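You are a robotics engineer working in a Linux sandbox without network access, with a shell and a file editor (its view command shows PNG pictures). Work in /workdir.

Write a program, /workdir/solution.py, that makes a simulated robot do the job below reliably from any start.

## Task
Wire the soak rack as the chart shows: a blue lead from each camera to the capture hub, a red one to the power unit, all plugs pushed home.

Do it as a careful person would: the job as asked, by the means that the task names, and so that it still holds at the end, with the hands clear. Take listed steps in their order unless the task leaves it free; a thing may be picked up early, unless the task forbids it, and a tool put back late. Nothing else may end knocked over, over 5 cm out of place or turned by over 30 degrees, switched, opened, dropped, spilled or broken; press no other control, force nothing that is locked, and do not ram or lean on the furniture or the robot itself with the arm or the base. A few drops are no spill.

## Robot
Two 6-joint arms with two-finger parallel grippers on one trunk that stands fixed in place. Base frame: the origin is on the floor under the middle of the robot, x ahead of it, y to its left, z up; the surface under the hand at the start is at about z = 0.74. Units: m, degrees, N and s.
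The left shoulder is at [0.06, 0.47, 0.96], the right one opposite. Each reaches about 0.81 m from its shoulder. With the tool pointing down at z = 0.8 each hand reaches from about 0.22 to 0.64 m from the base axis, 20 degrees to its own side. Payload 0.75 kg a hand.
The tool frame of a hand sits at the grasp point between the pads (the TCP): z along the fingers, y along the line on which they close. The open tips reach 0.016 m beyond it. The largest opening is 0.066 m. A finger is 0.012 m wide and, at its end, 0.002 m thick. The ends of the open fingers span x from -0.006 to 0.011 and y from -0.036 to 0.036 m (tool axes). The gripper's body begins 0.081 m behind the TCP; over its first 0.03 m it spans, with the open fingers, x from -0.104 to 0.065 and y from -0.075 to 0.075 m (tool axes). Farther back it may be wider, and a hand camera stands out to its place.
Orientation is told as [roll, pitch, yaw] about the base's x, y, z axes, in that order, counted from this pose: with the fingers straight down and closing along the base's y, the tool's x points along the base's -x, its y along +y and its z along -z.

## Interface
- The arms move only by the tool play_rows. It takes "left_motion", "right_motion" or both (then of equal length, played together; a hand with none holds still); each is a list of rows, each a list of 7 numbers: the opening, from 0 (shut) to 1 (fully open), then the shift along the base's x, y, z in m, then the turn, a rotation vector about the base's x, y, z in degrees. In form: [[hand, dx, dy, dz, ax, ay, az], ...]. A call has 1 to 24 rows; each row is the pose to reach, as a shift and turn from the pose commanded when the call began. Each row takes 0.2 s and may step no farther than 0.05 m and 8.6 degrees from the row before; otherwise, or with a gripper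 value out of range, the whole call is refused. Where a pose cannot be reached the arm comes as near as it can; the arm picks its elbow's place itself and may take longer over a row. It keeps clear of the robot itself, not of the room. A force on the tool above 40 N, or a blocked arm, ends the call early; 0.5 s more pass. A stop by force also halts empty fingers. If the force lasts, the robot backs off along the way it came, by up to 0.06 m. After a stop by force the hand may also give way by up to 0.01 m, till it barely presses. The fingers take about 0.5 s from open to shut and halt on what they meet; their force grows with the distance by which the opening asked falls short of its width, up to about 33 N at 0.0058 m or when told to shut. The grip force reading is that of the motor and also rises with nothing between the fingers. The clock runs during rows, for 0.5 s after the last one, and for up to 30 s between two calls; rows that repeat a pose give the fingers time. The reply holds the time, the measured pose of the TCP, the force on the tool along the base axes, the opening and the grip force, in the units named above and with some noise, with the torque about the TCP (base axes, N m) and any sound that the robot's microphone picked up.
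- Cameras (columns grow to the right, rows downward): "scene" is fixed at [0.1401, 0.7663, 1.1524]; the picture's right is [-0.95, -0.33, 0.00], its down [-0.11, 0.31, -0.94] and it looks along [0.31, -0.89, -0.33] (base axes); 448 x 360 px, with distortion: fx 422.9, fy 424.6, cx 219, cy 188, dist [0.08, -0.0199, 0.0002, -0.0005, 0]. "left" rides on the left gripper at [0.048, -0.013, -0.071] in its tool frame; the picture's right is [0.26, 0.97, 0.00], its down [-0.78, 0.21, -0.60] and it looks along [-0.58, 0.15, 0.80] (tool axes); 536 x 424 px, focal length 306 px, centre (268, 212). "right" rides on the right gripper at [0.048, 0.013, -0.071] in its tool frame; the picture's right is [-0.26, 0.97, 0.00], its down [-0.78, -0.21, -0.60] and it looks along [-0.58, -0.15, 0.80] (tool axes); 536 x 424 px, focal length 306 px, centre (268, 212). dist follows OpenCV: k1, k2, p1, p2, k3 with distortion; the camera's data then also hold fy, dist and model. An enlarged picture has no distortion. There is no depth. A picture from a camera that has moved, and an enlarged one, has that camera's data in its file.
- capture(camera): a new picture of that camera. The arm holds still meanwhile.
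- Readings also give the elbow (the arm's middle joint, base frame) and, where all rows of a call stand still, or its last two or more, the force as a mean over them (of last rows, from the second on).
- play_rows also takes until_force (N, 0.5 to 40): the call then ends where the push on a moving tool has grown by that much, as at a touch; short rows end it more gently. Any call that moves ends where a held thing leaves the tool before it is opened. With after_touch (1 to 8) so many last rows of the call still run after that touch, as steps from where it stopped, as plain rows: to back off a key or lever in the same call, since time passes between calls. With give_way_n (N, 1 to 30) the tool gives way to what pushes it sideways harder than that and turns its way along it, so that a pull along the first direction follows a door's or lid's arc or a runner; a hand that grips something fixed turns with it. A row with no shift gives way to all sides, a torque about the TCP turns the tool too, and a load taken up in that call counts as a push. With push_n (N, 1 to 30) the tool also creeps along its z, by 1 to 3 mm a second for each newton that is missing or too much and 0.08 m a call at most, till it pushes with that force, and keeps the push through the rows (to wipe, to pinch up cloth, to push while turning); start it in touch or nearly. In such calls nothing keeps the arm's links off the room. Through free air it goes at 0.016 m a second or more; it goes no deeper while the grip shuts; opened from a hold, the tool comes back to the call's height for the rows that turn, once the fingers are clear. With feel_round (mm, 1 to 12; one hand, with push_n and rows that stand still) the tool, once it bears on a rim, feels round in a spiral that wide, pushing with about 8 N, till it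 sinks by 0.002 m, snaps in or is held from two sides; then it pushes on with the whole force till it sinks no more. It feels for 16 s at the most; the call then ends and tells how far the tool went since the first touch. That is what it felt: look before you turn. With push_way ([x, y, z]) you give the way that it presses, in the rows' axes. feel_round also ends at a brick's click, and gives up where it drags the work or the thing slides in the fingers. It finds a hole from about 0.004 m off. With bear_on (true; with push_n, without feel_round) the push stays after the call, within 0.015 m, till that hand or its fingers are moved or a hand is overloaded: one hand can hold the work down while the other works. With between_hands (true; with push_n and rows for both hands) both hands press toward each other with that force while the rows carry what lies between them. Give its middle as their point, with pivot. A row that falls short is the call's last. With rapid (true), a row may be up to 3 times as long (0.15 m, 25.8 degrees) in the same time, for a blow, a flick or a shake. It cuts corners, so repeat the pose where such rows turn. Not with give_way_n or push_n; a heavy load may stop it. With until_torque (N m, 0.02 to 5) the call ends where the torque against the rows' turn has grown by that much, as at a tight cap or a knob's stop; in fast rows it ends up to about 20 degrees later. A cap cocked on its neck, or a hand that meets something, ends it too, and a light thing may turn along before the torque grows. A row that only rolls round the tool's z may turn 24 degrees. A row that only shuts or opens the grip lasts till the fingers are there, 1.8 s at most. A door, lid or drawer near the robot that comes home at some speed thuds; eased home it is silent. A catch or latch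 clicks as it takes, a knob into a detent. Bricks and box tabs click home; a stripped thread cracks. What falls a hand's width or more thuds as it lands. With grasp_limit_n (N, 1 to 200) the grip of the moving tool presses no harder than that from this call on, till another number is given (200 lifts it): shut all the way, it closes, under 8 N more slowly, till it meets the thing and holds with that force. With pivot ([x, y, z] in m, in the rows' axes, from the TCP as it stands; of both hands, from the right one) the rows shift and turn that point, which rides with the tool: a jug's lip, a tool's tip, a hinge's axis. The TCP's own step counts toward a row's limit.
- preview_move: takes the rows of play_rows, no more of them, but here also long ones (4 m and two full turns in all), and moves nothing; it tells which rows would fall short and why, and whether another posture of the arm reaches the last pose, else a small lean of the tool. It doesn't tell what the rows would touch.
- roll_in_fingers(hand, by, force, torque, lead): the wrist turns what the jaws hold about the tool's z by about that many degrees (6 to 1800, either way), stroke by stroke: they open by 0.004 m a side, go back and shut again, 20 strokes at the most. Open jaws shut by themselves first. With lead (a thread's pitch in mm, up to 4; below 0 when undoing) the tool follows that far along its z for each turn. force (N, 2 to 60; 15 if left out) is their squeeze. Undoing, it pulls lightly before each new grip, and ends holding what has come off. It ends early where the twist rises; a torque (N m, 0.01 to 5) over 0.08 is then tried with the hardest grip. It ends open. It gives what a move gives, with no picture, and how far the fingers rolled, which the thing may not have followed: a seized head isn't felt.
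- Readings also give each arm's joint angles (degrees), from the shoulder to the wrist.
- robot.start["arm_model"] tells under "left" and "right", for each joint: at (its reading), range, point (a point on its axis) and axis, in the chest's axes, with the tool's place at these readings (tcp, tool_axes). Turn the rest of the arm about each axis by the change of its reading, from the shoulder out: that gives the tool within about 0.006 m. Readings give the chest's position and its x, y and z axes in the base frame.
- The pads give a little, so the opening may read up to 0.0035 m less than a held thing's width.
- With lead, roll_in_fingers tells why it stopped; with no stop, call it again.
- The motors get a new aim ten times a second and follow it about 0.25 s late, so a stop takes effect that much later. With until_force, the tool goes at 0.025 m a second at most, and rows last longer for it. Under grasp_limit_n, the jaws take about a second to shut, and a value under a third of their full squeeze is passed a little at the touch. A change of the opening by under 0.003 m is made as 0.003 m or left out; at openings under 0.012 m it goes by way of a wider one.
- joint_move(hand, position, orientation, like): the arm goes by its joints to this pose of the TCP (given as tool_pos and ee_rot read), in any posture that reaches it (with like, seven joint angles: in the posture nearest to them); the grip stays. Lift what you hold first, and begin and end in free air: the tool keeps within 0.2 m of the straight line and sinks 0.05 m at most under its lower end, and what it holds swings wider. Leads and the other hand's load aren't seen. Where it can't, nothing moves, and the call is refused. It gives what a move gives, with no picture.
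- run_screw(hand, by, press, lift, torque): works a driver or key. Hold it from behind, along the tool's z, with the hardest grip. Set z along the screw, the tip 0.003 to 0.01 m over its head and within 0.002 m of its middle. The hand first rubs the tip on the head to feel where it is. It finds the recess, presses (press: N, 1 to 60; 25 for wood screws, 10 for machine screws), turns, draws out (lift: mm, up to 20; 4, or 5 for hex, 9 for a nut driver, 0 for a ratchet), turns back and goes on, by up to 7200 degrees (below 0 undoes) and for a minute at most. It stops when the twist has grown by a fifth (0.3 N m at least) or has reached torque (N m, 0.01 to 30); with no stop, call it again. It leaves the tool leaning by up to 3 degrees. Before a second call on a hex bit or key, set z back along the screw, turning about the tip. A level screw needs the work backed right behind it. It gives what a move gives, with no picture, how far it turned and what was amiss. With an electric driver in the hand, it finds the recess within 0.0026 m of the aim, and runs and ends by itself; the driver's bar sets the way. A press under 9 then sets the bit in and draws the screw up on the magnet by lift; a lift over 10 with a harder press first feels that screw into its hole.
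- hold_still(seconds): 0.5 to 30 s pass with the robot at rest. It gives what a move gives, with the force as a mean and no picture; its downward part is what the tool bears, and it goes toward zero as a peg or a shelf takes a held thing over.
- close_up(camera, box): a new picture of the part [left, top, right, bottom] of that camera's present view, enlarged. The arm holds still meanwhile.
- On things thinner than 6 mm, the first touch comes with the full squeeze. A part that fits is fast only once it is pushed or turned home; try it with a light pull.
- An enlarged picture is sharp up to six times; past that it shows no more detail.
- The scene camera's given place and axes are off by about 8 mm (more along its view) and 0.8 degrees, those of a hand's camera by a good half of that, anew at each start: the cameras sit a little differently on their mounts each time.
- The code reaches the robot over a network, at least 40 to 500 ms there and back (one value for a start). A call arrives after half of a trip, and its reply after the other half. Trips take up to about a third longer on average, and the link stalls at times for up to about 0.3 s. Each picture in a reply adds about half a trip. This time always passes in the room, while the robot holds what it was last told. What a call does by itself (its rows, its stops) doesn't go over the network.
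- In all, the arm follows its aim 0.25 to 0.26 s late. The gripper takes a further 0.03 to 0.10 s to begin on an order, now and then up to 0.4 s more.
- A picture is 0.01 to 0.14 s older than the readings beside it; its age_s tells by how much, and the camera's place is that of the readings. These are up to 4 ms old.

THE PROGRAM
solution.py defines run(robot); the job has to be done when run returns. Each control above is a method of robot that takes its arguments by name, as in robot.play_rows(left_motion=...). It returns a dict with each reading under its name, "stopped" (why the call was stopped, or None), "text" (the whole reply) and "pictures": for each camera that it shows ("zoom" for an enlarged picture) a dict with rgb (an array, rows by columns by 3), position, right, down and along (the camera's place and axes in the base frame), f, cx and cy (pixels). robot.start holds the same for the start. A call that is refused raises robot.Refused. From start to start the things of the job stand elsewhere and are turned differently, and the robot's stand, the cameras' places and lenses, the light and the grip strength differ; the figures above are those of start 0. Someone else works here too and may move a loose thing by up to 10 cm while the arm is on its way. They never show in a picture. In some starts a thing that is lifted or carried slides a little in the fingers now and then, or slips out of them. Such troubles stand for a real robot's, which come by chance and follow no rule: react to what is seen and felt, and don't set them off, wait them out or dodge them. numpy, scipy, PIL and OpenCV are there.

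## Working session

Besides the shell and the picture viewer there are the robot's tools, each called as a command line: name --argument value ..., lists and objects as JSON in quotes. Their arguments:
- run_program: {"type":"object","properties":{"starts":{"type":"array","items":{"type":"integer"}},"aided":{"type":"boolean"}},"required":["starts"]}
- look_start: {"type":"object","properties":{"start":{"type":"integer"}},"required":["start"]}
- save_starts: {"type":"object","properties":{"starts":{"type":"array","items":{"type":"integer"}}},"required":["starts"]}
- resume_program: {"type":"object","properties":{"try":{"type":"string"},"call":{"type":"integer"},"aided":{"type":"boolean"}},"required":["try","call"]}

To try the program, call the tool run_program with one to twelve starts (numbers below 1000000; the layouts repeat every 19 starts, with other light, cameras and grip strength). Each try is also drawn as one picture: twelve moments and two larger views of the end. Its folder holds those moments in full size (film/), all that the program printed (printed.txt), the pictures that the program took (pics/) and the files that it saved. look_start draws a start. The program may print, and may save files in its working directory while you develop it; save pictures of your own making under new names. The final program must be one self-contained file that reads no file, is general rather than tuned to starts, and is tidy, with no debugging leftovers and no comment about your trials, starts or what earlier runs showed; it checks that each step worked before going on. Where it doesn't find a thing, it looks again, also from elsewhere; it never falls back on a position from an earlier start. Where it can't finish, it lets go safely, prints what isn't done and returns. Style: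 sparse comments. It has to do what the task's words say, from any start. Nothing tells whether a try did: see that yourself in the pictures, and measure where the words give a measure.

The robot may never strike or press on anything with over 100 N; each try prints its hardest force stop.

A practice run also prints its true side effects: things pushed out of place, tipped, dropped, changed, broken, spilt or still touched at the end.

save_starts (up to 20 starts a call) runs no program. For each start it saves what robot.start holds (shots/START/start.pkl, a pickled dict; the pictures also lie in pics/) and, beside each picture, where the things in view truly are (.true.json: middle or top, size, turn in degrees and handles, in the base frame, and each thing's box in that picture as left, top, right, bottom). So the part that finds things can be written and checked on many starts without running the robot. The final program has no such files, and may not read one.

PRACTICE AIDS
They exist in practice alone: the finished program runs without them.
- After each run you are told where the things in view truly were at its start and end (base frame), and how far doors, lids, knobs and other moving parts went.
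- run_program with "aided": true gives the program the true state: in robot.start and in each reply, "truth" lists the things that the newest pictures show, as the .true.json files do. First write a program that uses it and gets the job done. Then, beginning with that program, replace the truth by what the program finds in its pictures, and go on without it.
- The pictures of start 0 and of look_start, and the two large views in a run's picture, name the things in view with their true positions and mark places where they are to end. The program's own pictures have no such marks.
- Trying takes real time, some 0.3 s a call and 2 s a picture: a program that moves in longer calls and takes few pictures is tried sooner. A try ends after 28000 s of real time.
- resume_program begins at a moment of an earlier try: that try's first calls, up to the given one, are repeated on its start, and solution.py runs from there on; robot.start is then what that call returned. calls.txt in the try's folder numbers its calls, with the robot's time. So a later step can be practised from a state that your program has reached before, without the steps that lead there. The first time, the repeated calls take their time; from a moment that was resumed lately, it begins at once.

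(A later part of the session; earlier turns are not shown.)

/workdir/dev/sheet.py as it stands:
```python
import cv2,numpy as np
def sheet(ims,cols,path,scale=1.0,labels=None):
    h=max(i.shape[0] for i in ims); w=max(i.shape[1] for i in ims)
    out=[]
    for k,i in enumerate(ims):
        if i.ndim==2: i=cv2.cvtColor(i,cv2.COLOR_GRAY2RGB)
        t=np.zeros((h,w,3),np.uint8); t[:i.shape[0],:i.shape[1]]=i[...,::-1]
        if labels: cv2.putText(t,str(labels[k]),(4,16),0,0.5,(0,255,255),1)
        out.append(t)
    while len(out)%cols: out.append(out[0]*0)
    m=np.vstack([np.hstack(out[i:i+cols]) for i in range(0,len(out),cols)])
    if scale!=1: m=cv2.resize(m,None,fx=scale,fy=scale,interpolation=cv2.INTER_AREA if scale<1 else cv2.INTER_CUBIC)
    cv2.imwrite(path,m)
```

```bash
cd /workdir; cat src/p1_geometry.py src/p2_bench.py src/p3_model.py
```

```text
"""Wires the soak rack as its chart shows.

All planning is done in the bench frame: origin on the table under the middle of the rack's
face, x into the rack, y to the left, z up. Each arm calibrates itself to that frame on the
labels printed on the boxes, and keeps doing so with every picture that it takes.
"""
import base64
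import itertools
import zlib

import cv2
import numpy as np
from scipy import ndimage, sparse
from scipy.optimize import linear_sum_assignment
from scipy.sparse.csgraph import dijkstra


# Geometry

def rot(vector):
    return cv2.Rodrigues(np.asarray(vector, float))[0]


def rotvec(matrix):
    return cv2.Rodrigues(np.ascontiguousarray(matrix[:3, :3]))[0].ravel()


def pose(turn=None, place=(0, 0, 0)):
    out = np.eye(4)
    if turn is not None:
        out[:3, :3] = turn
    out[:3, 3] = place
    return out


def euler(roll, pitch, yaw):
    r, p, y = np.radians([roll, pitch, yaw])
    return rot([0, 0, y]) @ rot([0, p, 0]) @ rot([r, 0, 0])


def inverse(T):
    return pose(T[:3, :3].T, -T[:3, :3].T @ T[:3, 3])


def apply(T, points):
    return np.asarray(points, float) @ T[:3, :3].T + T[:3, 3]


def twist(goal, now):
    """Shift and turn that take one pose to another."""
    return np.r_[goal[:3, 3] - now[:3, 3], rotvec(goal[:3, :3] @ now[:3, :3].T)]


def moved(T, step):
    turn = rot(step[3:]) @ T[:3, :3] if len(step) > 3 else T[:3, :3]
    return pose(turn, T[:3, 3] + step[:3])


def heading(T):
    return np.degrees(np.arctan2(T[1, 0], T[0, 0]))


def wrap(degrees):
    return (degrees + 180) % 360 - 180


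norm = np.linalg.norm
DOWN = np.diag([-1.0, 1, -1])


def tint(rgb, colour):
    """Positive on things of that colour, near zero on grey ones, negative on the mat."""
    image = cv2.GaussianBlur(rgb.astype(np.float32), (0, 0), 0.7)
    own, green = image[..., 2 if colour == "blue" else 0], image[..., 1]
    return (own - green) / (own + green + 6)


class View:
    """A picture with the pose of its camera."""

    def __init__(self, picture, T):
        self.rgb = picture["rgb"]
        self.f = picture["f"]
        self.centre = np.array([picture["cx"], picture["cy"]]) - 0.5
        self.size = np.array(self.rgb.shape[1::-1])
        self.T = T
        self.tints = {}

    def tint(self, colour):
        if colour not in self.tints:
            self.tints[colour] = tint(self.rgb, colour)
        return self.tints[colour]

    def local(self, points):
        return (np.asarray(points, float) - self.T[:3, 3]) @ self.T[:3, :3]

    def project(self, points):
        c = self.local(points)
        return c[..., :2] / np.maximum(c[..., 2:], 1e-3) * self.f + self.centre

    def slopes(self, points):
        """Change of the points' pixels as the points move."""
        c = self.local(points)
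        d = np.zeros((len(c), 2, 3))
        d[:, 0, 0] = d[:, 1, 1] = 1
        d[:, :, 2] = -c[:, :2] / c[:, 2:]
        return (self.f / c[:, 2])[:, None, None] * d @ self.T[:3, :3].T

    def flatten(self, image, origin, across, down, size):
        """The image as it lies on a plane, whose pixel steps are across and down."""
        K = np.array([[self.f, 0, self.centre[0]], [0, self.f, self.centre[1]], [0, 0, 1]])
        H = K @ self.T[:3, :3].T @ np.c_[across, down, np.asarray(origin) - self.T[:3, 3]]
        return cv2.warpPerspective(image, H, size, flags=cv2.INTER_LINEAR | cv2.WARP_INVERSE_MAP)


def camera_pose(picture):
    axes = np.c_[picture["right"], picture["down"], picture["along"]]
    return pose(rot(rotvec(axes)), picture["position"])


def sample(image, pixels):
    pixels = np.asarray(pixels, np.float32)
    return cv2.remap(image, pixels[..., 0], pixels[..., 1], cv2.INTER_LINEAR,
                     borderMode=cv2.BORDER_REPLICATE)


# The bench and its labels

SOCKET_Z = 0.0323
BOX_TOP = SOCKET_Z + 0.0344
BOX_Y = {"blue": 0.240, "red": -0.240}
PORT_PITCH = 0.034
BAY_PITCH = 0.070
CAMERAS = "ABCD"

GLYPH_HEIGHT = 32
GLYPH_WIDTHS = {"1": 22, "2": 22, "3": 22, "4": 25, "A": 31, "B": 29, "C": 30, "D": 29,
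                "DATA": 114, "POWER": 163, "CAPTURE": 210, "HUB": 94, "UNIT": 92}
GLYPH_BITS = (
    "eNqNlj3O3DYQhkegEbkwzAsESx/hA9JsESyv5HRbCCKDFClzBPsmUZ3mu0CAsEsZIhUNMJy8Q1Jeaf/gBR7sH8n5"
    "e2dEtZAZgfZkjEBkTmAGE+AHLwcI/z9j9OS0H9h4xdaP7LwGhgtZzuQ+JXImUTFpyDapZPKYTDHRMgfjeAHeWIZP"
    "Bf4lMkMgSzQsox8izk3GY6NX2XlVnB9KJnJ5XGxqmDSGStbByrmOvxRXuGKzyya5NEYbifQCPJEFztPAnhTQwPyD"
    "KF498Qgrox+T9iaO3sILhz1M+o9HOSJCBiq6v5PquZH/WNKLj4yPiBIpQeDyEQnAx0/E2RAHi8WGMkA6iCMohhz/"
    "LsWBm/UIVJDT+qWdq7jZqfYUP3ld8vWcrCvIZUAuw+w4FugAuawgnzgquIQ8tpyaWN2BcVSfg2Z4D3OIL9ugs9TM"
    "ERVobUbtrJAa5pr+/0nWyh7Zixpks0A0i4IeVFReLYMfPHzKj2ItYrzbqnq5ZS4N+Ab/RF+wY5PN2Jrgf9StTovE"
    "hWKQxPkjkiy5uIf4vTI9QOISIPBioWsTRrGV9MbeIPZcaRnZv74DB4AjlCwAWDgiVOhC9umuK8cnBHkgtwDqyOcE"
    "yqmu0U1G0D7HekYN0oIRDOUIf89E7wHdY+pIHTo3OZme7FsRG/uYWGIqtVdc1dQmJksuoC8g9xlgziAmgF7ZxeR6"
    "TEONqfchlZ6/95hM6Z6/85jnPERKD5g6swJjJPdbxOmhI+0p4wSR3JSOmuJbnyx62ydRJ5lv0EQWbUwN0Ys93/bH"
    "Tkuu68hG9MhGt6rpqMqD1PLVhapfYZG6CQFkyV0grjpqmqp1MJd6oBY4V2wEW/dgFRxysVPPSrUGw3qO4q4l1d+t"
    "nFPkf6xbWk1Da8jY/Dpepexl02+847+Sx3CaVDidN0zy27hsOWxov6nGmfzpY9PD4aZUzH9udH1Bc5LaT3fIlURJ"
    "ZXxnYZkVBzdyrLOQf8VY+qUYHgo0MiMjJ0jpHelYp1Sfn1UbZjtDF3U9Q+uMSRvyRRNXs1NhdiqZnUljfo6LCjI/"
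    "N6G+odZ/h1Yn3eqkeg+iqGo3V9Brufed9F/Y959pjzlfxSD9q7Z6Gkrr832+P8CHdX7wbU/maUiYE53hlrnjkHv3"
    "Kv3YetIAjZ4c4U7t/v6avoH5wTyrM0J8erL33HV87Pr90PQkz6sAIkjbmbnJy6lzfcey/XdZI4+2lfqsArHjLfPN"
    "2Hlp9utd7oYfvpRZ5lmnzredrkXL5aJltWr5tQiGfwa+6hnLDkOuWtr3kv1L/Cz37M+4s6Fnd8x7ao/vufTwNPiq"
    "+7fQ8JHefe8e2Km8/l3aFfDb+KjDm23deaNPW+t2d1ZJnZd7dW61rnc112v6DCe6+MlrsZk7qSM6Ci/Ht3RnbhX3"
    "BJl/Z9zxVqYHSF0wm0HE/S83vcndD+h6n17vf6Nvc4EXvhNzy5Paxu2u4l+/8/r83+xPndhzWvv6Qbxfr36d7Prk"
    "sfWZvGAURTybcrvimDoYQvuhrdxqdHtWi+PGbu73z3szq9h/P9/cdeZ+AbmGh1rTa52t9sWGh5OU+zn/AwV3U0Q=")


def load_stencils():
    bits = np.unpackbits(np.frombuffer(zlib.decompress(base64.b64decode(GLYPH_BITS)), np.uint8))
    sheet = bits.reshape(-1, GLYPH_HEIGHT).T
    cuts = np.cumsum(list(GLYPH_WIDTHS.values()))[:-1]
    shapes = dict(zip(GLYPH_WIDTHS, np.split(sheet, cuts, axis=1)))
    shapes["slot"] = np.pad(np.zeros((26, 61)), 3, constant_values=1)
    shapes["jack"] = np.abs(np.hypot(*(np.mgrid[:32, :32] - 15.5)) - 14.4) < 1.6
    return {name: np.pad(shape.astype(np.float32), 7) for name, shape in shapes.items()}


def port_y(colour, number):
    return BOX_Y[colour] + (2.5 - number) * PORT_PITCH


def bay_y(camera, colour=None):
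    side = {"blue": 0.5, "red": -0.5, None: 0}[colour]
    return (1.5 - CAMERAS.index(camera)) * BAY_PITCH + side * PORT_PITCH


def list_labels():
    """Each label's stencil name, its centre, and its steps for one stencil pixel."""
    labels = []

    def front(name, y, above, height):
        e = height / GLYPH_HEIGHT
        labels.append((name, *np.array([[0, y, SOCKET_Z + above], [0, -e, 0], [0, 0, -e]])))

    def top(name, y, x, height):
        e = height / GLYPH_HEIGHT
        labels.append((name, *np.array([[x, y, BOX_TOP], [0, -e, 0], [-e, 0, 0]])))

    for colour, shape, height in (("blue", "slot", 0.0071), ("red", "jack", 0.0079)):
        for number, aside in zip(range(1, 5), (-0.0002, 0.0002, 0.0002, 0.0001)):
            y = port_y(colour, number)
            front(str(number), y + aside, 0.0211, 0.0134)
            top(str(number), y + aside, 0.0143, 0.0163)
            front(shape, y, 0, height)
        for camera in CAMERAS:
            front(shape, bay_y(camera, colour), 0, height)
    for camera in CAMERAS:
        front(camera, bay_y(camera), 0.0231, 0.0133)
        top(camera, bay_y(camera), 0.0124, 0.0163)
        front("DATA", bay_y(camera, "blue"), -0.01685, 0.0059)
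        front("POWER", bay_y(camera, "red"), -0.01685, 0.0046)
    top("CAPTURE", BOX_Y["blue"] + 0.0190, 0.0504, 0.0113)
    top("HUB", BOX_Y["blue"] - 0.0396, 0.0504, 0.0113)
    top("POWER", BOX_Y["red"] + 0.0230, 0.0505, 0.0130)
    top("UNIT", BOX_Y["red"] - 0.0350, 0.0505, 0.0133)
    return labels


STENCILS = load_stencils()
LABELS = list_labels()


def label_scores(view, white, label, reach):
    """How well a label matches at each shift from where it is expected."""
    name, centre, across, down = label
    stencil = STENCILS[name]
    h, w = stencil.shape
    frame = np.array([[0, 0], [w, 0], [w, h], [0, h]]) - 0.5
    corners = centre + np.outer(frame[:, 0] - (w - 1) / 2, across)
    corners += np.outer(frame[:, 1] - (h - 1) / 2, down)
    if view.local(corners)[:, 2].min() < 0.02:
        return None
    px = view.project(corners)
    lo, hi = np.floor(px.min(0)).astype(int), np.ceil(px.max(0)).astype(int) + 1
    a, b = np.maximum(lo - reach, 0), np.minimum(hi + reach, view.size)
    area = cv2.contourArea(px.astype(np.float32), True)
    if (b - a < hi - lo + 2).any() or area < 7 * norm(np.diff(px[:3], axis=0), axis=1).max():
        return None
    fine = 3 if area < 6000 else 1
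    H = cv2.getPerspectiveTransform(frame.astype(np.float32),
                                    ((px - lo + 0.5) * fine - 0.5).astype(np.float32))
    size = tuple(int(v) for v in hi - lo)
    both = cv2.warpPerspective(np.dstack([stencil, np.ones_like(stencil)]), H,
                               (size[0] * fine, size[1] * fine))
    both = cv2.resize(both, size, interpolation=cv2.INTER_AREA)
    scores = cv2.matchTemplate(white[a[1]:b[1], a[0]:b[0]],
                               cv2.GaussianBlur(both[..., 0], (0, 0), 0.7), cv2.TM_CCOEFF_NORMED,
                               mask=(both[..., 1] > 0.5).astype(np.float32))
    scores[~(np.abs(scores) < 1.001)] = 0
    out = np.zeros((2 * reach + 1,) * 2, np.float32)
    x, y = a - lo + reach
    out[y:y + scores.shape[0], x:x + scores.shape[1]] = scores
    return out


def peak(scores):
    """Place of the best score from the middle, to a fraction of a pixel, and that score."""
    y, x = np.unravel_index(np.argmax(scores), scores.shape)
    n = np.pad(scores, 1)[y:y + 3, x:x + 3].astype(float)
    slope = np.array([n[1, 2] - n[1, 0], n[2, 1] - n[0, 1]]) / 2
    mixed = (n[2, 2] + n[0, 0] - n[0, 2] - n[2, 0]) / 4
    bend = np.array([[n[1, 2] + n[1, 0] - 2 * n[1, 1], mixed],
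                     [mixed, n[2, 1] + n[0, 1] - 2 * n[1, 1]]])
    if (n == 0).any() or np.linalg.det(bend) < 1e-9:
        return np.zeros(2), 0
    step = np.clip(np.linalg.solve(bend, slope), -1, 1)
    return np.array([x, y]) - step - (len(scores) - 1) / 2, n[1, 1]


def fit_camera(view, points, pixels, expected, spread):
    """Moves the view's camera to fit; returns the errors and the fit's normal equations."""
    prior = np.linalg.inv(spread)
    for soft in (20, 8, 3, 1.5, 1, 1, 1):
        slopes = view.slopes(points)
        J = -np.concatenate([slopes, np.cross((points - view.T[:3, 3])[:, None], slopes)], 2)
        error = pixels - view.project(points)
        weight = 1 / (1 + (norm(error, axis=1) / soft) ** 2) / 0.35 ** 2
        info = np.einsum("n,nia,nib->ab", weight, J, J)
        pull = np.einsum("n,nia,ni->a", weight, J, error)
        step = np.linalg.solve(info + prior, pull + prior @ twist(expected, view.T))
        view.T = moved(view.T, step)
    return norm(error, axis=1), info, pull - info @ step


def find_labels(view, spread):
    """Corrects the view's camera pose, known within the covariance spread, on the labels."""
    expected = view.T
    white = cv2.GaussianBlur(view.rgb.min(2).astype(np.float32), (0, 0), 0.5)
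    distance = max(0.08, norm(view.T[[0, 2], 3] - [0, SOCKET_Z]))
    doubt = np.sqrt(np.diag(spread))
    reach = int(np.clip(2.5 * view.f * np.hypot(doubt[:3].max() / distance, doubt[3:].max()), 8, 60))
    if reach > 16:
        maps = [(label, label_scores(view, white, label, reach)) for label in LABELS
                if label[0] not in ("slot", "jack")]
        maps = [(label, m) for label, m in maps if m is not None]
        if len(maps) < 3:
            return 0, None, None
        votes = sum(cv2.dilate(np.clip(m - 0.5, 0, 1) ** 2, np.ones((17, 17))) for _, m in maps)
        y, x = np.unravel_index(np.argmax(cv2.GaussianBlur(votes, (0, 0), 3)), votes.shape)
        window = np.zeros_like(votes)
        window[max(0, y - 12):y + 13, max(0, x - 12):x + 13] = 1
        hits = [(label[1], *peak(m * window)) for label, m in maps]
        hits = [(point, view.project(point) + shift) for point, shift, s in hits if s > 0.68]
        if len(hits) < 3:
            return 0, None, None
        fit_camera(view, *map(np.array, zip(*hits)), expected, spread)
    for near in (min(reach, 12), 4):
        hits = []
        for label in LABELS:
            scores = label_scores(view, white, label, near)
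            shift, score = (None, 0) if scores is None else peak(scores)
            if score > (0.66 if label[0] in ("slot", "jack") else 0.8):
                hits.append((label[1], view.project(label[1]) + shift))
        if not hits:
            view.T = expected
            return 0, None, None
        errors, info, pull = fit_camera(view, *map(np.array, zip(*hits)), expected, spread)
    return int((errors < 1.5).sum()), info, pull


# Arm model

JOINTS = [0, 1, 3, 4, 5, 6]
MOUNTS = {side: pose(rot(rotvec(np.array([[0.2560 * s, -0.7757, -0.5768],
                                          [0.9667, 0.2054 * s, 0.1529 * s],
                                          [0.0, -0.5968, 0.8024]]))), [0.048, -0.0127 * s, -0.071])
          for side, s in (("left", 1), ("right", -1))}
# Unknowns: joint offsets, camera mount, the bench's pose, sag of the joints, link lengths.
PRIOR = np.r_[0.025, 0.012, 0.012, 0.06, 0.03, 0.06, [0.005] * 3, [0.008] * 3,
              0.04, 0.04, 0.01, 0.004, 0.004, 0.03, 0.002, 0.002, 0.01, 0.002, 0.002]
PLAY = np.radians([0.05, 0.05, 0.07, 0.12, 0.12, 0.12])


class Model:
    """Kinematics of one arm, as read and as it truly stands in the bench frame."""

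    def __init__(self, start, side):
        data = start["arm_model"][side]
        self.at = np.radians(data["at"])[JOINTS]
        self.limits = np.radians(data["range"])[JOINTS]
        self.axes = np.array(data["axis"])[JOINTS]
        self.axes /= norm(self.axes, axis=1, keepdims=True)
        self.points = np.array(data["point"])[JOINTS] + start["chest position"]
        self.tool = pose(rot(rotvec(np.array(data["tool_axes"]).T)),
                         np.add(data["tcp"], start["chest position"]))
        self.mount = MOUNTS[side]
        self.bench = np.eye(4)
        self.unknowns = np.zeros(len(PRIOR))
        self.spread = np.diag(PRIOR ** 2)
        self.play = np.zeros(6)
        self.sightings = []

    def chain(self, q):
        """The tool's pose in the base frame, with the joints' axes and places."""
        R, t = np.eye(3), np.zeros(3)
        axes, points = np.empty((2, 6, 3))
        for k, (axis, point) in enumerate(zip(self.axes, self.points)):
            axes[k], points[k] = R @ axis, R @ point + t
            R = R @ rot(axis * (q[k] - self.at[k]))
            t = points[k] - R @ point
        return pose(R, t) @ self.tool, axes, points

    def read(self, q):
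        T, axes, points = self.chain(q)
        return T, np.r_[np.cross(axes, T[:3, 3] - points).T, axes.T]

    def true(self, q):
        """The tool's pose in the bench frame and its Jacobian."""
        T, axes, points, _, _ = self.corrected(q, self.play)
        return T, np.r_[np.cross(axes, T[:3, 3] - points).T, axes.T]

    @staticmethod
    def loads(T, axes, points):
        """Gravity's torque on the shoulder, the elbow and the wrist."""
        masses = np.array([points[2], points[4], T[:3, 3]]) * [[7], [7], [4]]
        arms = np.cumsum(masses[::-1], 0)[::-1] - points[[1, 2, 4]] * [[18], [11], [4]]
        return arms[:, 0] * axes[[1, 2, 4], 1] - arms[:, 1] * axes[[1, 2, 4], 0]

    def corrected(self, q, play):
        u = self.unknowns
        loads = self.loads(*self.chain(q))
        q = q + u[:6] + play
        q[[1, 2, 4]] += u[18:21] * loads
        T, axes, points = self.chain(q)
        B = self.base()
        points = apply(B, points)
        links = np.array([points[2] - points[1], points[4] - points[2]])
        links /= norm(links, axis=1, keepdims=True)
        return moved(B @ T, u[21:23] @ links), axes @ B[:3, :3].T, points, loads, links

    def base(self):
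        return pose(rot(self.unknowns[15:18]), self.unknowns[12:15]) @ self.bench

    def stretch(self, goal):
        """Distance from the shoulder to the wrist at a pose of the tool."""
        wrist = apply(goal @ inverse(self.tool), self.points[4])
        return norm(wrist - apply(self.base(), self.points[1]))

    def lens(self):
        """The camera's pose in the tool frame."""
        return moved(self.mount, self.unknowns[6:12])

    def camera(self, q, play):
        """The camera's pose, and how it moves with the unknowns and with the joints."""
        T, axes, points, loads, links = self.corrected(q, play)
        C = T @ self.lens()
        J = np.r_[np.cross(axes, C[:3, 3] - points).T, axes.T]
        H = np.zeros((6, len(PRIOR)))
        H[:, :6] = J
        H[:3, 6:9] = H[3:, 9:12] = T[:3, :3]
        H[:, 12:18] = np.eye(6)
        H[:3, 15:18] = np.cross(np.eye(3), C[:3, 3] - self.unknowns[12:15]).T
        H[:, 18:21] = J[:, [1, 2, 4]] * loads
        H[:3, 21:23] = links.T
        return C, H, J

    def solve(self, goal, q, forward):
        """Joint angles near q for a pose, and the distance and angle left over."""
        for _ in range(25):
            T, J = forward(q)
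            error = twist(goal, T) * [1, 1, 1, 0.2, 0.2, 0.2]
            J = J * np.array([1, 1, 1, 0.2, 0.2, 0.2])[:, None]
            step = np.linalg.solve(J.T @ J + 1e-5 * np.eye(6), J.T @ error)
            if norm(error) < 2e-5 or np.abs(step).max() < 1e-5:
                break
            q = q + step * min(1, 0.25 / np.abs(step).max())
            q = np.clip(q, *self.limits.T)
        return q, norm(error)

    def view(self, picture, q, learn=True):
        """The picture with its camera placed in the bench frame, and the count of labels seen."""
        q, _ = self.solve(camera_pose(picture) @ inverse(self.mount), q, self.read)
        C, H, J = self.camera(q, np.zeros(6))
        noise = (J * PLAY ** 2) @ J.T + np.diag([2e-4] * 3 + [5e-4] * 3) ** 2
        view = View(picture, C)
        view.labels, info, pull = find_labels(view, H @ self.spread @ H.T + noise)
        if learn and view.labels >= (2 if len(self.sightings) > 3 else 6):
            soften = np.linalg.inv(np.eye(6) + info @ noise)
            self.sightings.append((q, view.T, soften @ info, soften @ pull))
            self.calibrate()
            C, _, J = self.camera(q, np.zeros(6))
            self.play = PLAY ** 2 * (J.T @ soften @ (info @ twist(view.T, C) + pull))
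        elif learn:
            view.T, self.play = C, np.zeros(6)
        return view

    def calibrate(self):
        for _ in range(4 if len(self.sightings) < 8 else 1):
            normal, right = np.diag(PRIOR ** -2), -self.unknowns / PRIOR ** 2
            for q, seen, info, pull in self.sightings:
                C, H, _ = self.camera(q, np.zeros(6))
                error = twist(seen, C)
                weight = 1 / (1 + error @ info @ error / 60) if len(self.sightings) >= 8 else 1
                normal = normal + weight * H.T @ info @ H
                right = right + weight * H.T @ (info @ error + pull)
            self.spread = np.linalg.inv(normal)
            self.unknowns = self.unknowns + self.spread @ right

    def find_bench(self, picture, q):
        """Searches a picture for the boxes, wherever they stand ahead."""
        best, found = 0, None
        for x, y in itertools.product((0.54, 0.48, 0.60), sorted(np.arange(-4, 5) * 0.05, key=abs)):
            self.bench = pose(None, [-x, -y, -0.74])
            count = self.view(picture, q, learn=False).labels
            if count > best:
                best, found = count, self.bench
            if best >= 16:
                break
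        self.bench = np.eye(4) if found is None else found
        return best >= 8
```

```bash
cd /workdir; cat src/p4_plugs.py src/p5_arm.py
```

```text
# Plugs. A plug's frame sits where the metal leaves the body, with x along the metal.

SIZES = {"blue": (0.0161, 0.0100, 0.0018), "red": (0.0120, 0.0120, 0.0010)}  # width, height, edge
BODY = 0.0281
NECK = 0.010
METAL = 0.010


def plug_parts(colour, width, height, edge):
    """Points on the convex parts of a plug: body, strain relief, start of the cable."""
    a = np.radians(np.arange(0, 360, 10))
    quarter = np.radians(np.arange(0, 91, 15))

    def ring(x, radius):
        return np.c_[np.full(len(a), x), radius * np.cos(a), radius * np.sin(a)]

    rims = [(x, edge * np.cos(b)) for b in quarter
            for x in (edge * (np.sin(b) - 1), edge * (1 - np.sin(b)) - BODY)]
    if colour == "red":
        body = np.vstack([ring(x, width / 2 - edge + r) for x, r in rims])
    else:
        out = np.sign(ring(0, 1) + 1e-9) * [0, width / 2 - edge, height / 2 - edge]
        body = np.vstack([ring(x, r) + out for x, r in rims])
    end = -BODY - NECK
    return (body, np.vstack([ring(-BODY, 0.0039), ring(end, 0.0025)]),
            np.vstack([ring(end, 0.0026), ring(end - 0.02, 0.004)]))


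PARTS = {colour: plug_parts(colour, *size) for colour, size in SIZES.items()}


def outline(view, colour, T):
    """Points along a plug's outline in a view, with their outward directions in the picture."""
    hulls = []
    for part in PARTS[colour]:
        points = apply(T, part)
        px = view.project(points).astype(np.float32)
        order = cv2.convexHull(px, returnPoints=False).ravel()
        hulls.append((points[order], px[order]))
    spacing = view.f * 0.0008 / max(0.03, view.local(T[:3, 3])[2])
    found = []
    for k, (points, px) in enumerate(hulls[:2]):
        sides = np.roll(px, -1, 0) - px
        ends = np.r_[0, np.cumsum(norm(sides, axis=1))]
        at = np.arange(0, ends[-1], max(spacing, 1.5))
        i = np.searchsorted(ends, at, "right") - 1
        share = ((at - ends[i]) / np.diff(ends)[i])[:, None]
        keep = np.ones(len(at), bool)
        for _, other in hulls[:k] + hulls[k + 1:]:
            keep &= [cv2.pointPolygonTest(other, p.tolist(), True) < -spacing * 0.7
                     for p in px[i] + share * sides[i]]
        normals = sides[i] @ [[0, -1], [1, 0]] / np.diff(ends)[i, None]
        found.append(np.c_[points[i] + share * (np.roll(points, -1, 0) - points)[i], normals][keep])
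    found = np.vstack(found)
    return found[:, :3], found[:, 3:]


def find_edges(image, px, normals, reach):
    """Distance from each point to the nearest change from a plug's tint to none."""
    steps = np.arange(-reach - 3, reach + 3.1, 0.5)
    profile = sample(image, px[:, None] + steps[:, None] * normals[:, None])
    drop = profile[:, 4:-8] - profile[:, 8:-4]
    usable = (profile[:, :-12] > 0.12) & (profile[:, 12:] < 0.08) & (drop > 0.08)
    steps = steps[6:-6]
    best = np.argmax(usable * drop / (1 + (steps / reach) ** 2), axis=1)
    rows = np.arange(len(px))
    near = np.clip(drop - 0.5 * drop[rows, best, None], 0, None)
    near *= np.abs(steps - steps[best, None]) <= 2
    return near @ steps / (near.sum(1) + 1e-9), usable[rows, best]


def fit_plug(view, colour, T, doubt, search=0.004, hulls=()):
    """Fits a plug's pose to its outline. Doubt is the expected error along and about its axes.

    Returns the pose and the share of the outline in plain view that was found.
    """
    image, free = view.tint(colour), unhidden(view, hulls)
    centre = pose(None, [-BODY / 2, 0, 0])
    T = expected = T @ centre
    axes = np.kron(np.eye(2), T[:3, :3])
    prior = axes @ np.diag(np.asarray(doubt, float) ** -2) @ axes.T
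    for reach in np.geomspace(search, 0.0007, 9):
        scale = view.f / max(0.03, view.local(T[:3, 3])[2])
        points, normals = outline(view, colour, T @ inverse(centre))
        px = view.project(points)
        seen = ((px > 3) & (px < view.size - 4)).all(1)
        seen &= sample(free, (px + 2 * normals)[None])[0] > 0.5
        if seen.sum() < 0.25 * len(seen):
            return expected @ inverse(centre), 0.0
        points, normals, px = points[seen], normals[seen], px[seen]
        error, usable = find_edges(image, px, normals, max(2, round(reach * scale)))
        soft = max(0.7, reach * scale / 4)
        weight = usable / (1 + (error / soft) ** 2) / (4 * soft ** 2)
        slope = np.einsum("ni,nia->na", normals, view.slopes(points))
        J = np.c_[slope, np.cross(points - T[:3, 3], slope)]
        T = moved(T, np.linalg.solve((J.T * weight) @ J + prior,
                                     (J.T * weight) @ error + prior @ twist(expected, T)))
    hits = usable & (np.abs(error) < max(1.0, 0.0004 * scale))
    return T @ inverse(centre), hits.sum() / max(len(hits), 0.6 * len(seen))


def lying(colour, x, y, yaw):
    """Pose of a plug that lies on the table with the middle of its body at x, y."""
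    return pose(euler(0, 0, yaw), [x, y, SIZES[colour][1] / 2]) @ pose(None, [BODY / 2, 0, 0])


def middle(T):
    return apply(T, [-BODY / 2, 0, 0])


def plug_stencils(colour):
    x, y = np.mgrid[32:-33:-1, 32:-33:-1] * 0.001
    half = SIZES[colour][0] / 2
    stencils = []
    for a in np.radians(np.arange(0, 360, 10)):
        along, aside = x * np.cos(a) + y * np.sin(a), np.abs(y * np.cos(a) - x * np.sin(a))
        body = (np.abs(along) < BODY / 2) & (aside < half)
        neck = (along < -BODY / 2) & (along > -0.028) & (aside < 0.0025)
        nose = (along > 0.018) & (along < 0.026) & (aside < 0.004)
        flanks = (np.abs(along) < 0.021) & (np.abs(aside - half - 0.005) < 0.002)
        stencils.append(sum(weight * part / part.sum() for weight, part in
                            ((0.7, body), (0.3, neck), (-0.2, nose), (-0.6, flanks))))
    return np.array(stencils, np.float32)


PLUG_STENCILS = {colour: plug_stencils(colour) for colour in SIZES}
PLAN_CORNER, PLAN_SIZE = np.array([0.03, 0.58]), (1160, 430)


def plan_view(view, image, height=0.005):
    """The image as a plan of the table, at a millimetre a pixel with the rack at the top."""
    return view.flatten(image, [*PLAN_CORNER, height], [0, -0.001, 0], [-0.001, 0, 0], PLAN_SIZE)


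def unhidden(view, hulls=()):
    """Mask of the pixels that the fingers and the given convex things leave free."""
    free = np.ones(view.size[::-1], np.float32)
    for hull in [*view.hidden, *hulls]:
        if view.local(hull)[:, 2].max() > 0.02:
            cv2.fillConvexPoly(free, cv2.convexHull(view.project(hull).astype(np.int32)), 0)
    return free


def find_plugs(view, colour, hulls=()):
    """Loose plugs in a view, each with the share of its outline that was found."""
    image = np.clip(view.tint(colour) / 0.16, 0, 1) * unhidden(view, hulls)
    plan = plan_view(view, image.astype(np.float32))
    plan[:36] = plan[-33:] = plan[:, :33] = plan[:, -33:] = 0
    depth = cv2.distanceTransform((plan > 0.5).astype(np.uint8), cv2.DIST_L2, 5)
    rows, columns = np.nonzero((depth[::2, ::2] > 4.4) & (depth[::2, ::2] < 16))
    if not len(rows):
        return []
    windows = np.lib.stride_tricks.sliding_window_view(plan, (65, 65))
    stencils = PLUG_STENCILS[colour].reshape(36, -1)
    scores = windows[2 * rows - 32, 2 * columns - 32].reshape(len(rows), -1) @ stencils.T
    places = PLAN_CORNER - 0.002 * np.c_[rows, columns]
    found = []
    for _ in range(14):
        k, turn = np.unravel_index(np.argmax(scores), scores.shape)
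        if scores[k, turn] < 0.5:
            break
        fits = [fit_plug(view, colour, lying(colour, *places[k], 10 * turn + flip),
                         [0.006, 0.004, 0.001, 0.05, 0.05, 0.2], 0.005, hulls)
                for flip in (0, 180) if scores[k, (turn + flip // 10) % 36] > scores[k, turn] - 0.2]
        found.append(max(fits, key=lambda fit: fit[1]))
        scores[norm(places - places[k], axis=1) < 0.011] = 0
    return distinct(found)


def distinct(found):
    """The best of the finds at each place."""
    kept = []
    for T, share in sorted(found, key=lambda find: -find[1]):
        apart = [np.abs(apply(inverse(other), middle(T)) + [BODY / 2, 0, 0]) for other, _ in kept]
        if share > 0.5 and not any(x < 0.024 and y < 0.008 for x, y, _ in apart):
            kept.append((T, share))
    return kept


# The chart

def read_chart(view):
    """The columns of the chart that a view shows whole, each as a score and its entries."""
    down = -0.001 * euler(0, 30, 0)[:, 2]
    flat = view.flatten(view.rgb, [0.19, 0.35, 0.15] - 170 * down, [0, -0.001, 0], down, (700, 280))
    ink = 255 - flat.min(2).astype(np.float32)
    columns = {}
    for column, names in (("camera", CAMERAS), ("blue", "1234"), ("red", "1234")):
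        best = 0.8
        for scale in (0.92, 0.98, 1.04, 1.1):
            scores = {}
            for name in names:
                stencil = cv2.resize(STENCILS[name][3:-3], None, fx=scale, fy=scale)
                h, w = stencil.shape
                padded = np.pad(ink, ((h // 2, h), (w // 2, w)), "edge")
                score = cv2.matchTemplate(padded, cv2.GaussianBlur(stencil, (0, 0), 1),
                                          cv2.TM_CCOEFF_NORMED)[:280, :700]
                if column != "camera":
                    score *= cv2.blur(tint(flat, column), (21, 29)) > 0.05
                scores[name] = cv2.dilate(score, np.ones((9, 11)))
            pitch = round(44 * scale)
            for order in itertools.permutations(names):
                score = np.min([scores[name][k * pitch:280 - (3 - k) * pitch]
                                for k, name in enumerate(order)], 0).max()
                if score > best:
                    best, columns[column] = score, (score, order)
    return columns


# Moving an arm

FULL_OPENING = 0.066
STIFFNESS = 1.3 * np.array([43, 265, 227, 78, 37, 10.4])
UNITS = np.array([1, 1, 1] + [180 / np.pi] * 3)
FINGERTIP = np.array([0.003, 0, 0.016])
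FINGER = np.array([[x, y, z] for z, xs, ys in ((0.0175, (-0.004, 0.011), (-0.001, 0.005)),
                                               (-0.062, (-0.028, 0.034), (-0.002, 0.045)))
                   for x in xs for y in ys])
HAND = np.array([[x, y, -0.081] for x in np.linspace(-0.104, 0.065, 7) for y in (-0.075, 0, 0.075)]
                + [corner * [1, side, 1] + [0, 0.012 * side, 0] for side in (1, -1) for corner in
                   np.vstack(np.linspace(FINGER[:4], FINGER[4:], 5))])
BOXES = np.array([[[0, -0.32, 0], [0.09, 0.32, BOX_TOP]], [[0.015, -0.135, 0], [0.09, 0.135, 0.112]]])


class Failed(Exception):
    """A step did not work."""


def tool(place, pitch=0, yaw=0, roll=0):
    """A tool pose; a pitch below zero leans the fingers forward."""
    return pose(euler(roll, 0, yaw) @ euler(0, pitch, 0) @ DOWN, place)


class Arm:
    """Drives the soft joints to poses in the bench frame, allowing for sag and friction."""

    def __init__(self, robot, side):
        self.robot, self.side = robot, side
        self.sign = 1 if side == "left" else -1
        self.model = Model(robot.start, side)
        self.grip = 1.0
        self.snapped = False
        self.note(robot.start)
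        self.rest, self.aim = self.q.copy(), self.q.copy()
        self.way, self.load, self.trim = np.zeros((3, 6))
        self.bias = -self.lag(self.q, self.way)

    def note(self, reply):
        self.reply = reply
        read = pose(euler(*self.reading("ee_rot")) @ DOWN, self.reading("tool_pos"))
        self.q, _ = self.model.solve(read, np.radians(self.reading("joint angles"))[JOINTS],
                                     self.model.read)
        self.snapped |= any(line.startswith("heard") and ("snap" in line or "click" in line)
                            for line in reply["text"].splitlines())

    def reading(self, name):
        return self.reply[f"{self.side}_{name}"]

    @property
    def T(self):
        return self.model.true(self.q)[0]

    def lag(self, q, way):
        """How far the joints trail their aims when they move that way."""
        shoulder, elbow, wrist = self.model.loads(*self.model.chain(q))
        friction = np.array([0.07, 0.1 * shoulder, 0.42, 0.18, 0.2, 0.22])
        return np.radians(way * friction + [0, -0.25 * shoulder, -0.4 * elbow, 0, 1.5 * wrist, 0])

    def ease(self, goal):
        """Degrees by which a pose stays clear of joint limits, full stretch and a straight wrist."""
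        if self.model.stretch(goal) > 0.605:
            return -90
        points = apply(goal, HAND)[:, None]
        if ((points > BOXES[:, 0]) & (points < BOXES[:, 1] + 0.004)).all(2).any():
            return -90
        q, error = self.model.solve(goal, self.rest, self.model.true)
        d = np.degrees(q)
        room = np.degrees(np.abs(self.model.limits - q[:, None])).min()
        return -90 if error > 1e-4 else min(room, (d[2] - 20) / 2, d[4] * np.cos(q[3]))

    def play(self, aims):
        """Sends aims for the joints as rows, with more put in wherever a row would be too long."""
        rows = [self.aim]
        for aim in aims:
            step = twist(self.model.read(aim)[0], self.model.read(rows[-1])[0])
            count = int(max(norm(step[:3]) / 0.045, norm(step[3:]) / 0.125)) + 1
            rows.extend(np.linspace(rows[-1], aim, count + 1)[1:])
        for k in range(1, len(rows), 24):
            first = self.model.read(self.aim)[0]
            motion = [[self.grip, *(twist(self.model.read(row)[0], first) * UNITS).tolist()]
                      for row in rows[k:k + 24]]
            self.note(self.robot.play_rows(**{f"{self.side}_motion": motion}))
            self.aim = rows[k:k + 24][-1]
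            if self.reply["stopped"]:
                self.aim = self.q.copy()
                self.way, self.load, self.trim = np.zeros((3, 6))
                raise Failed(f"the {self.side} arm {self.reply['stopped']}")

    def route(self, goals, pace):
        """Joint angles for each row of a straight path through the goals, with a soft end."""
        path, times, last = [self.q], [0], self.T
        for goal in goals:
            whole = twist(goal, last)
            count = int(max(norm(whole[:3]) / 0.015, norm(whole[3:]) / 0.06)) + 1
            for share in np.arange(1, count + 1) / count:
                q, error = self.model.solve(moved(last, whole * share), path[-1], self.model.true)
                if error > 0.015:
                    raise Failed(f"a pose is out of the {self.side} arm's reach")
                times.append(times[-1] + max(norm(whole[:3]) / count / pace, 1e-6,
                                             norm(whole[3:]) / count / 0.08,
                                             np.abs(q - path[-1]).max() / 0.1))
                path.append(q)
            last = goal
        count = int(np.ceil(times[-1])) + (3 if times[-1] > 2 else 1)
        speeds = np.minimum(np.minimum(np.arange(1, count + 1) / 2, np.arange(count, 0, -1) / 4), 1)
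        at = np.cumsum(speeds) / speeds.sum() * times[-1]
        return np.array([np.interp(at, times, joint) for joint in np.transpose(path)]).T

    def go(self, *goals, pace=0.03, steady=False):
        """Moves through the goals; steady keeps each joint leaning on its friction as it was."""
        path = self.route(goals, pace)
        far = np.abs(path[-1] - self.q).max() > 0.25
        aims, last = [], self.q
        for k, q in enumerate(path, 1):
            turning = (np.abs(q - last) > 8e-4) & (not steady)
            self.way = np.where(turning, np.sign(q - last), self.way)
            last = np.where(turning, q, last)
            aims.append(q + self.lag(q, self.way) + self.bias + self.trim * (1 - far * k / len(path)))
        self.play(aims + aims[-1:])
        T, J = self.model.true(self.q)
        J = J * np.array([1, 1, 1, 0.2, 0.2, 0.2])[:, None]
        error = twist(goals[-1], T) * [1, 1, 1, 0.2, 0.2, 0.2]
        miss = np.clip(np.linalg.solve(J.T @ J + 0.002 * np.eye(6), J.T @ error), -0.02, 0.02)
        if far:
            self.bias, self.trim = self.bias + 0.15 * miss, 0.3 * miss
        else:
            self.trim = np.clip(self.trim + 0.6 * miss, -0.03, 0.03)

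    def settle(self, goal, within, tries=3):
        for _ in range(tries):
            error = twist(goal, self.T)
            if norm(error[:3]) < within and norm(error[3:]) < 20 * within:
                return
            self.go(goal, pace=0.005)

    def lean(self, direction):
        """Readies the joints' friction for a slow move that way."""
        speeds = np.linalg.lstsq(self.model.true(self.q)[1], [*direction, 0, 0, 0], rcond=None)[0]
        self.way = np.clip(speeds / 0.4, -1, 1)

    def press(self, goal, force, point):
        """Moves toward the goal with the aims set so far beyond it that they bear a force along x."""
        q, _ = self.model.solve(goal, self.q, self.model.true)
        T, J = self.model.true(q)
        push = np.array([force, 0, 0])
        load = J.T @ np.r_[push, np.cross(point - T[:3, 3], push)] / STIFFNESS
        aim = q + self.lag(q, self.way) + self.bias + self.trim + load
        count = int(np.abs(aim - self.aim).max() / 0.015) + 2
        self.play([*np.linspace(self.aim, aim, count + 1)[1:], aim])

    def slacken(self):
        """Takes all load off the hand where it stands."""
        self.way = np.zeros(6)
        self.press(self.T, 0, self.T[:3, 3])

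    def set_opening(self, width):
        self.grip = float(min(1, width / FULL_OPENING))
        self.play([self.aim] * 3)

    def look(self):
        picture = self.robot.capture(camera=self.side)["pictures"][self.side]
        self.view = self.model.view(picture, self.q)
        self.view.tool = self.view.T @ inverse(self.model.lens())
        finger = FINGER + [0, self.reading("opening") / 2, 0]
        self.view.hidden = [apply(self.view.tool, finger * [1, side, 1]) for side in (1, -1)]
        return self.view

    def zoom(self, point, factor=3):
        """An enlarged picture around a point; look() comes first."""
        half = self.view.size / 2 / factor
        centre = np.clip(self.view.project(point), half, self.view.size - half)
        box = [int(v) for v in (*(centre - half), *(centre + half))]
        view = View(self.robot.close_up(camera=self.side, box=box)["pictures"]["zoom"], self.view.T)
        view.hidden = self.view.hidden
        return view
```

```bash
cd /workdir; cat src/p6_plan.py; cat dev/dbg.py dev/lib.py dev/show.py mk.sh
```

```text
# Planning

GRIP_AT = -0.0145
PITCHES = (-22, -18, -26, -15, -30, -34, -38, -42)
SPAN = 0.33


class Plug:
    def __init__(self, colour, T):
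        self.colour, self.T = colour, T
        self.mate = self.socket = self.name = None
        self.seated = False
        self.failures = 0

    def hull(self):
        return apply(self.T, np.vstack(PARTS[self.colour][:2])[::7] * [1, 1.3, 1.4])


def shifted(T, x=0.0, y=0.0, z=0.0):
    return moved(T, np.array([x, y, z]))


def upright(T):
    """A plug's pose without its roll."""
    return pose(euler(0, -np.degrees(np.arcsin(T[2, 0])), heading(T)), T[:3, 3])


def grasp_pose(T, pitch, along=GRIP_AT, turn=0):
    """Takes a plug by its sides, with the fingertips level with its underside."""
    R = tool([0, 0, 0], pitch, heading(T) + turn)[:3, :3]
    tip = apply(T, [along, 0, 0])
    tip[2] = max(0.0008, tip[2] - 0.0052) + 0.0053 * abs(np.sin(np.radians(pitch)))
    return pose(R, tip - R @ FINGERTIP)


def best_seat(arm, plug, held):
    """Ease and tool pose with the plug home; a round plug may go in with the hand leaning."""
    seats = []
    for roll in (0, 12, 24) if plug.colour == "red" else (0,):
        seat = plug.socket @ pose(euler(-arm.sign * roll, 0, 0)) @ inverse(held)
        seats.append((min(arm.ease(seat), 14) - 0.05 * roll, seat))
    return max(seats, key=lambda seat: seat[0])


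def plan_direct(arms, plug, T):
    """The arm and pitch that take a plug from this pose to its socket, if any."""
    best, plan = 4, None
    for arm, pitch in itertools.product(arms, PITCHES):
        grasp = grasp_pose(T, pitch)
        penalty = 0.15 * abs(pitch - PITCHES[0])
        if 14 - penalty > best and abs(heading(T)) < 100 and arm.ease(grasp) > best + penalty:
            ease = min(arm.ease(grasp), best_seat(arm, plug, inverse(grasp) @ upright(T))[0])
            if ease - penalty > best:
                best, plan = ease - penalty, (arm, pitch)
    return plan


def plan_relay(arms, plug, clutter):
    """The arm, pitch, turn of the hand and free place that bring a plug into better reach."""
    grasps = [(arm, pitch, turn) for arm in arms for pitch in (-20, -10, -30, 0, -40, 12)
              for turn in (0, 180) if abs(wrap(heading(plug.T) + turn)) < 100
              and arm.ease(grasp_pose(plug.T, pitch, turn=turn)) > 4]
    clear = cv2.distanceTransform((clutter < 0.5).astype(np.uint8), cv2.DIST_L2, 5) * 0.001
    here, places = middle(plug.T), []
    for x, y, yaw in itertools.product(np.arange(-0.06, -0.2, -0.015), np.arange(-0.36, 0.37, 0.012),
                                       (0, 25, -25, 85, -85)):
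        T = lying(plug.colour, x, y, yaw)
        if plug.mate.seated and norm(T[:3, 3] - plug.mate.T[:3, 3]) > SPAN:
            continue
        row, column = ((PLAN_CORNER - apply(T, [[-0.026, 0, 0], [-0.014, 0, 0], [0, 0, 0]])[:, :2])
                       * 1000).astype(int).T
        cost = 25 * max(0, 0.02 - clear[row, column].min()) + norm(middle(T) - here)
        places.append((cost + 0.002 * abs(yaw) + 9 * (abs(yaw) > 80), T))
    for _, T in sorted(places, key=lambda place: place[0]):
        yaw = heading(T)
        if abs(yaw) > 80 or plan_direct(arms, plug, T):
            for arm, pitch, turn in grasps:
                if (abs(wrap(yaw + turn)) < 100 and (abs(yaw) < 80 or turn)
                        and arm.ease(grasp_pose(T, pitch, turn=turn)) > 4):
                    return arm, pitch, turn, T
    raise Failed("it lies out of reach")


def pair_up(plugs):
    """Untouched leads lie folded, with their two plugs side by side."""
    def cost(a, b):
        x, y, _ = apply(inverse(a.T), b.T[:3, 3])
        turn = wrap(heading(a.T) - heading(b.T))
        return np.log1p((x / 0.006) ** 2 + ((abs(y) - 0.048) / 0.004) ** 2 + (turn / 8) ** 2)

    def pairings(rest):
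        if not rest:
            yield []
        for other in rest[1:]:
            for more in pairings([plug for plug in rest[1:] if plug is not other]):
                yield [(rest[0], other), *more]

    leads = min(pairings(plugs), key=lambda leads: sum(cost(a, b) + cost(b, a) for a, b in leads))
    for a, b in leads:
        a.mate, b.mate = b, a
    return leads


def assign(arms, leads, colour, ports):
    """Gives each lead a camera, so that few plugs change hands and none goes far."""
    box = {"blue": "hub", "red": "power unit"}[colour]

    def give(lead, camera):
        ends = ((bay_y(camera, colour), f"camera {camera}"),
                (port_y(colour, ports[camera]), f"{box} port {ports[camera]}"))
        for plug, (y, name) in zip(lead, ends):
            plug.socket, plug.name = pose(None, [0, y, SOCKET_Z]), f"{colour} plug for {name}"
        return sum((plug.T[1, 3] - plug.socket[1, 3]) ** 2
                   + (plan_direct(arms, plug, plug.T) is None) for plug in lead)

    options = {(k, camera): min(((give(ends, camera), ends) for ends in (lead, lead[::-1])),
                                key=lambda option: option[0])
               for k, lead in enumerate(leads) for camera in CAMERAS}
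    order = min(itertools.permutations(CAMERAS),
                key=lambda order: sum(options[key][0] for key in enumerate(order)))
    for k, camera in enumerate(order):
        give(options[k, camera][1], camera)


def work_order(leads):
    """The plugs lead by lead, so that few finished cables come to lie over loose plugs."""
    def harm(lead, other):
        low, high = sorted(plug.socket[1, 3] for plug in lead)
        return sum((low - 0.02 < y < high + 0.02)
                   + 2 * (x > -0.06 and min(abs(y - low), abs(y - high)) < 0.025)
                   for x, y in (plug.T[:2, 3] for plug in other))

    leads, order = list(leads), []
    while leads:
        lead = min(leads, key=lambda lead: sum(harm(lead, other) - harm(other, lead) for other in leads))
        leads.remove(lead)
        order += sorted(lead, key=lambda plug: abs(plug.T[1, 3] - plug.socket[1, 3]))
    return order


def clutter_map(views, plug):
    """Plan of the table that marks everything but the bare mat and this plug."""
    seen, marked = np.zeros((2, *PLAN_SIZE[::-1]), np.float32)
    for view in views:
        free = unhidden(view, [plug.hull()])
        seen += plan_view(view, free)
        marked += plan_view(view, free * (np.maximum(view.tint("blue"), view.tint("red")) > 0.08))
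    return np.where(seen > 0.5, marked > 0.3 * seen, False)


def choose_grip(view, plug):
    """Where along a plug and how wide the fingers come down clear of other leads, and how clear."""
    foreign = np.maximum(view.tint("blue"), view.tint("red")) > 0.1
    foreign = foreign * unhidden(view, [apply(plug.T, part * [1.03, 1.1, 1.15] + [0.0005, 0, 0])
                                        for part in PARTS[plug.colour][:2]])
    R = euler(0, 0, heading(plug.T))
    origin = plug.T[:3, 3] + R @ [-0.05, -0.04, -0.001]
    flat = view.flatten(foreign.astype(np.float32), origin, R[:, 1] / 2000, R[:, 0] / 2000, (161, 161))
    clear = cv2.distanceTransform((flat < 0.5).astype(np.uint8), cv2.DIST_L2, 5) / 2000
    x, y = np.mgrid[:161, :161] / 2000 - np.array([0.05, 0.04])[:, None, None]
    half, options = SIZES[plug.colour][0] / 2, []
    for along, gap in itertools.product(np.arange(-0.012, -0.0241, -0.001), (0.007, 0.005, 0.0035)):
        swept = (np.abs(x - along) < 0.0055) & (np.abs(y) > half + 0.001) & (np.abs(y) < half + gap + 0.0025)
        room = clear[swept].min() - 0.01 * (clear[swept] == 0).mean()
        options.append((min(room, 0.005) - 0.15 * abs(along - GRIP_AT) + 0.3 * gap,
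                        along, 2 * (half + gap), room))
    return max(options)[1:]


import pickle, time
np.set_printoptions(precision=2,suppress=True,linewidth=220)
def ypr(T):
    R=T[:3,:3]; return np.degrees([np.arctan2(R[2,1],R[2,2]),-np.arcsin(R[2,0]),np.arctan2(R[1,0],R[0,0])])
def fmt(T): return np.r_[T[:3,3]*1e3,ypr(T)]
def mm(e): return np.asarray(e)*[1e3,1e3,1e3,57.3,57.3,57.3]
def pack(v): return dict(rgb=v.rgb,f=v.f,cx=v.centre[0]+.5,cy=v.centre[1]+.5,T=v.T,hidden=getattr(v,'hidden',[]),labels=getattr(v,'labels',-1))
OUT=[]
def keep(tag,v,**kw): OUT.append((tag,pack(v),kw)); return v
def dump(): pickle.dump(OUT,open('out.pkl','wb'))
LOGF=[]
def log(*a):
    if not LOGF: LOGF.append(open('log.txt','w'))
    print(*a,file=LOGF[0],flush=True)
def extra(r):
    return [l for l in r['text'].split('\n') if l and not l.startswith(('right_','left_','chest','time'))]
import sys,glob,pickle,time
sys.path.insert(0,'/workdir/dev')
from sheet import sheet
import numpy as np
np.set_printoptions(precision=2,suppress=True,linewidth=200)
for _f in sorted(glob.glob('/workdir/src/p*.py')): exec(compile(open(_f).read(),_f,'exec'))
def draw(v,colour,T,im=None,col=(255,255,0)):
    im=v.rgb.copy() if im is None else im
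    p,n=outline(v,colour,T)
    for x,y in v.project(p):
        if 0<=x<im.shape[1]-1 and 0<=y<im.shape[0]-1: im[int(round(y)),int(round(x))]=col
    return im
def ypr(T):
    R=T[:3,:3]; return np.degrees([np.arctan2(R[2,1],R[2,2]),-np.arcsin(R[2,0]),np.arctan2(R[1,0],R[0,0])])
def fmt(T): return np.r_[T[:3,3]*1e3,ypr(T)]
exec(open('/workdir/dev/dbg.py').read())
def unpack(d):
    v=View(d,d['T']); v.hidden=d['hidden']; v.labels=d['labels']; return v
def load(run): return [(t,unpack(d),kw) for t,d,kw in pickle.load(open(f'/workdir/runs/{run}/out.pkl','rb'))]
from lib import *
O=load(sys.argv[1]); cols=int(sys.argv[2]); sc=float(sys.argv[3]); sel=eval(sys.argv[4]) if len(sys.argv)>4 else range(len(O))
if isinstance(sel,str): sel=[i for i,o in enumerate(O) if o[0].startswith(sel)]
ims=[];lab=[]
for i in sel:
    t,v,kw=O[i]; im=(255*(v.rgb/255.)**0.75).astype(np.uint8)
    if kw.get('T') is not None: draw(v,kw['colour'],kw['T'],im)
    ims.append(im[::-1,::-1]); lab.append(f'{i} {t}')
sheet(ims,cols,'/workdir/v/a.png',sc,lab)
#!/bin/sh
cd /workdir; cat src/p*.py "$@" > solution.py; python3 -c "import ast;ast.parse(open('solution.py').read())"
```

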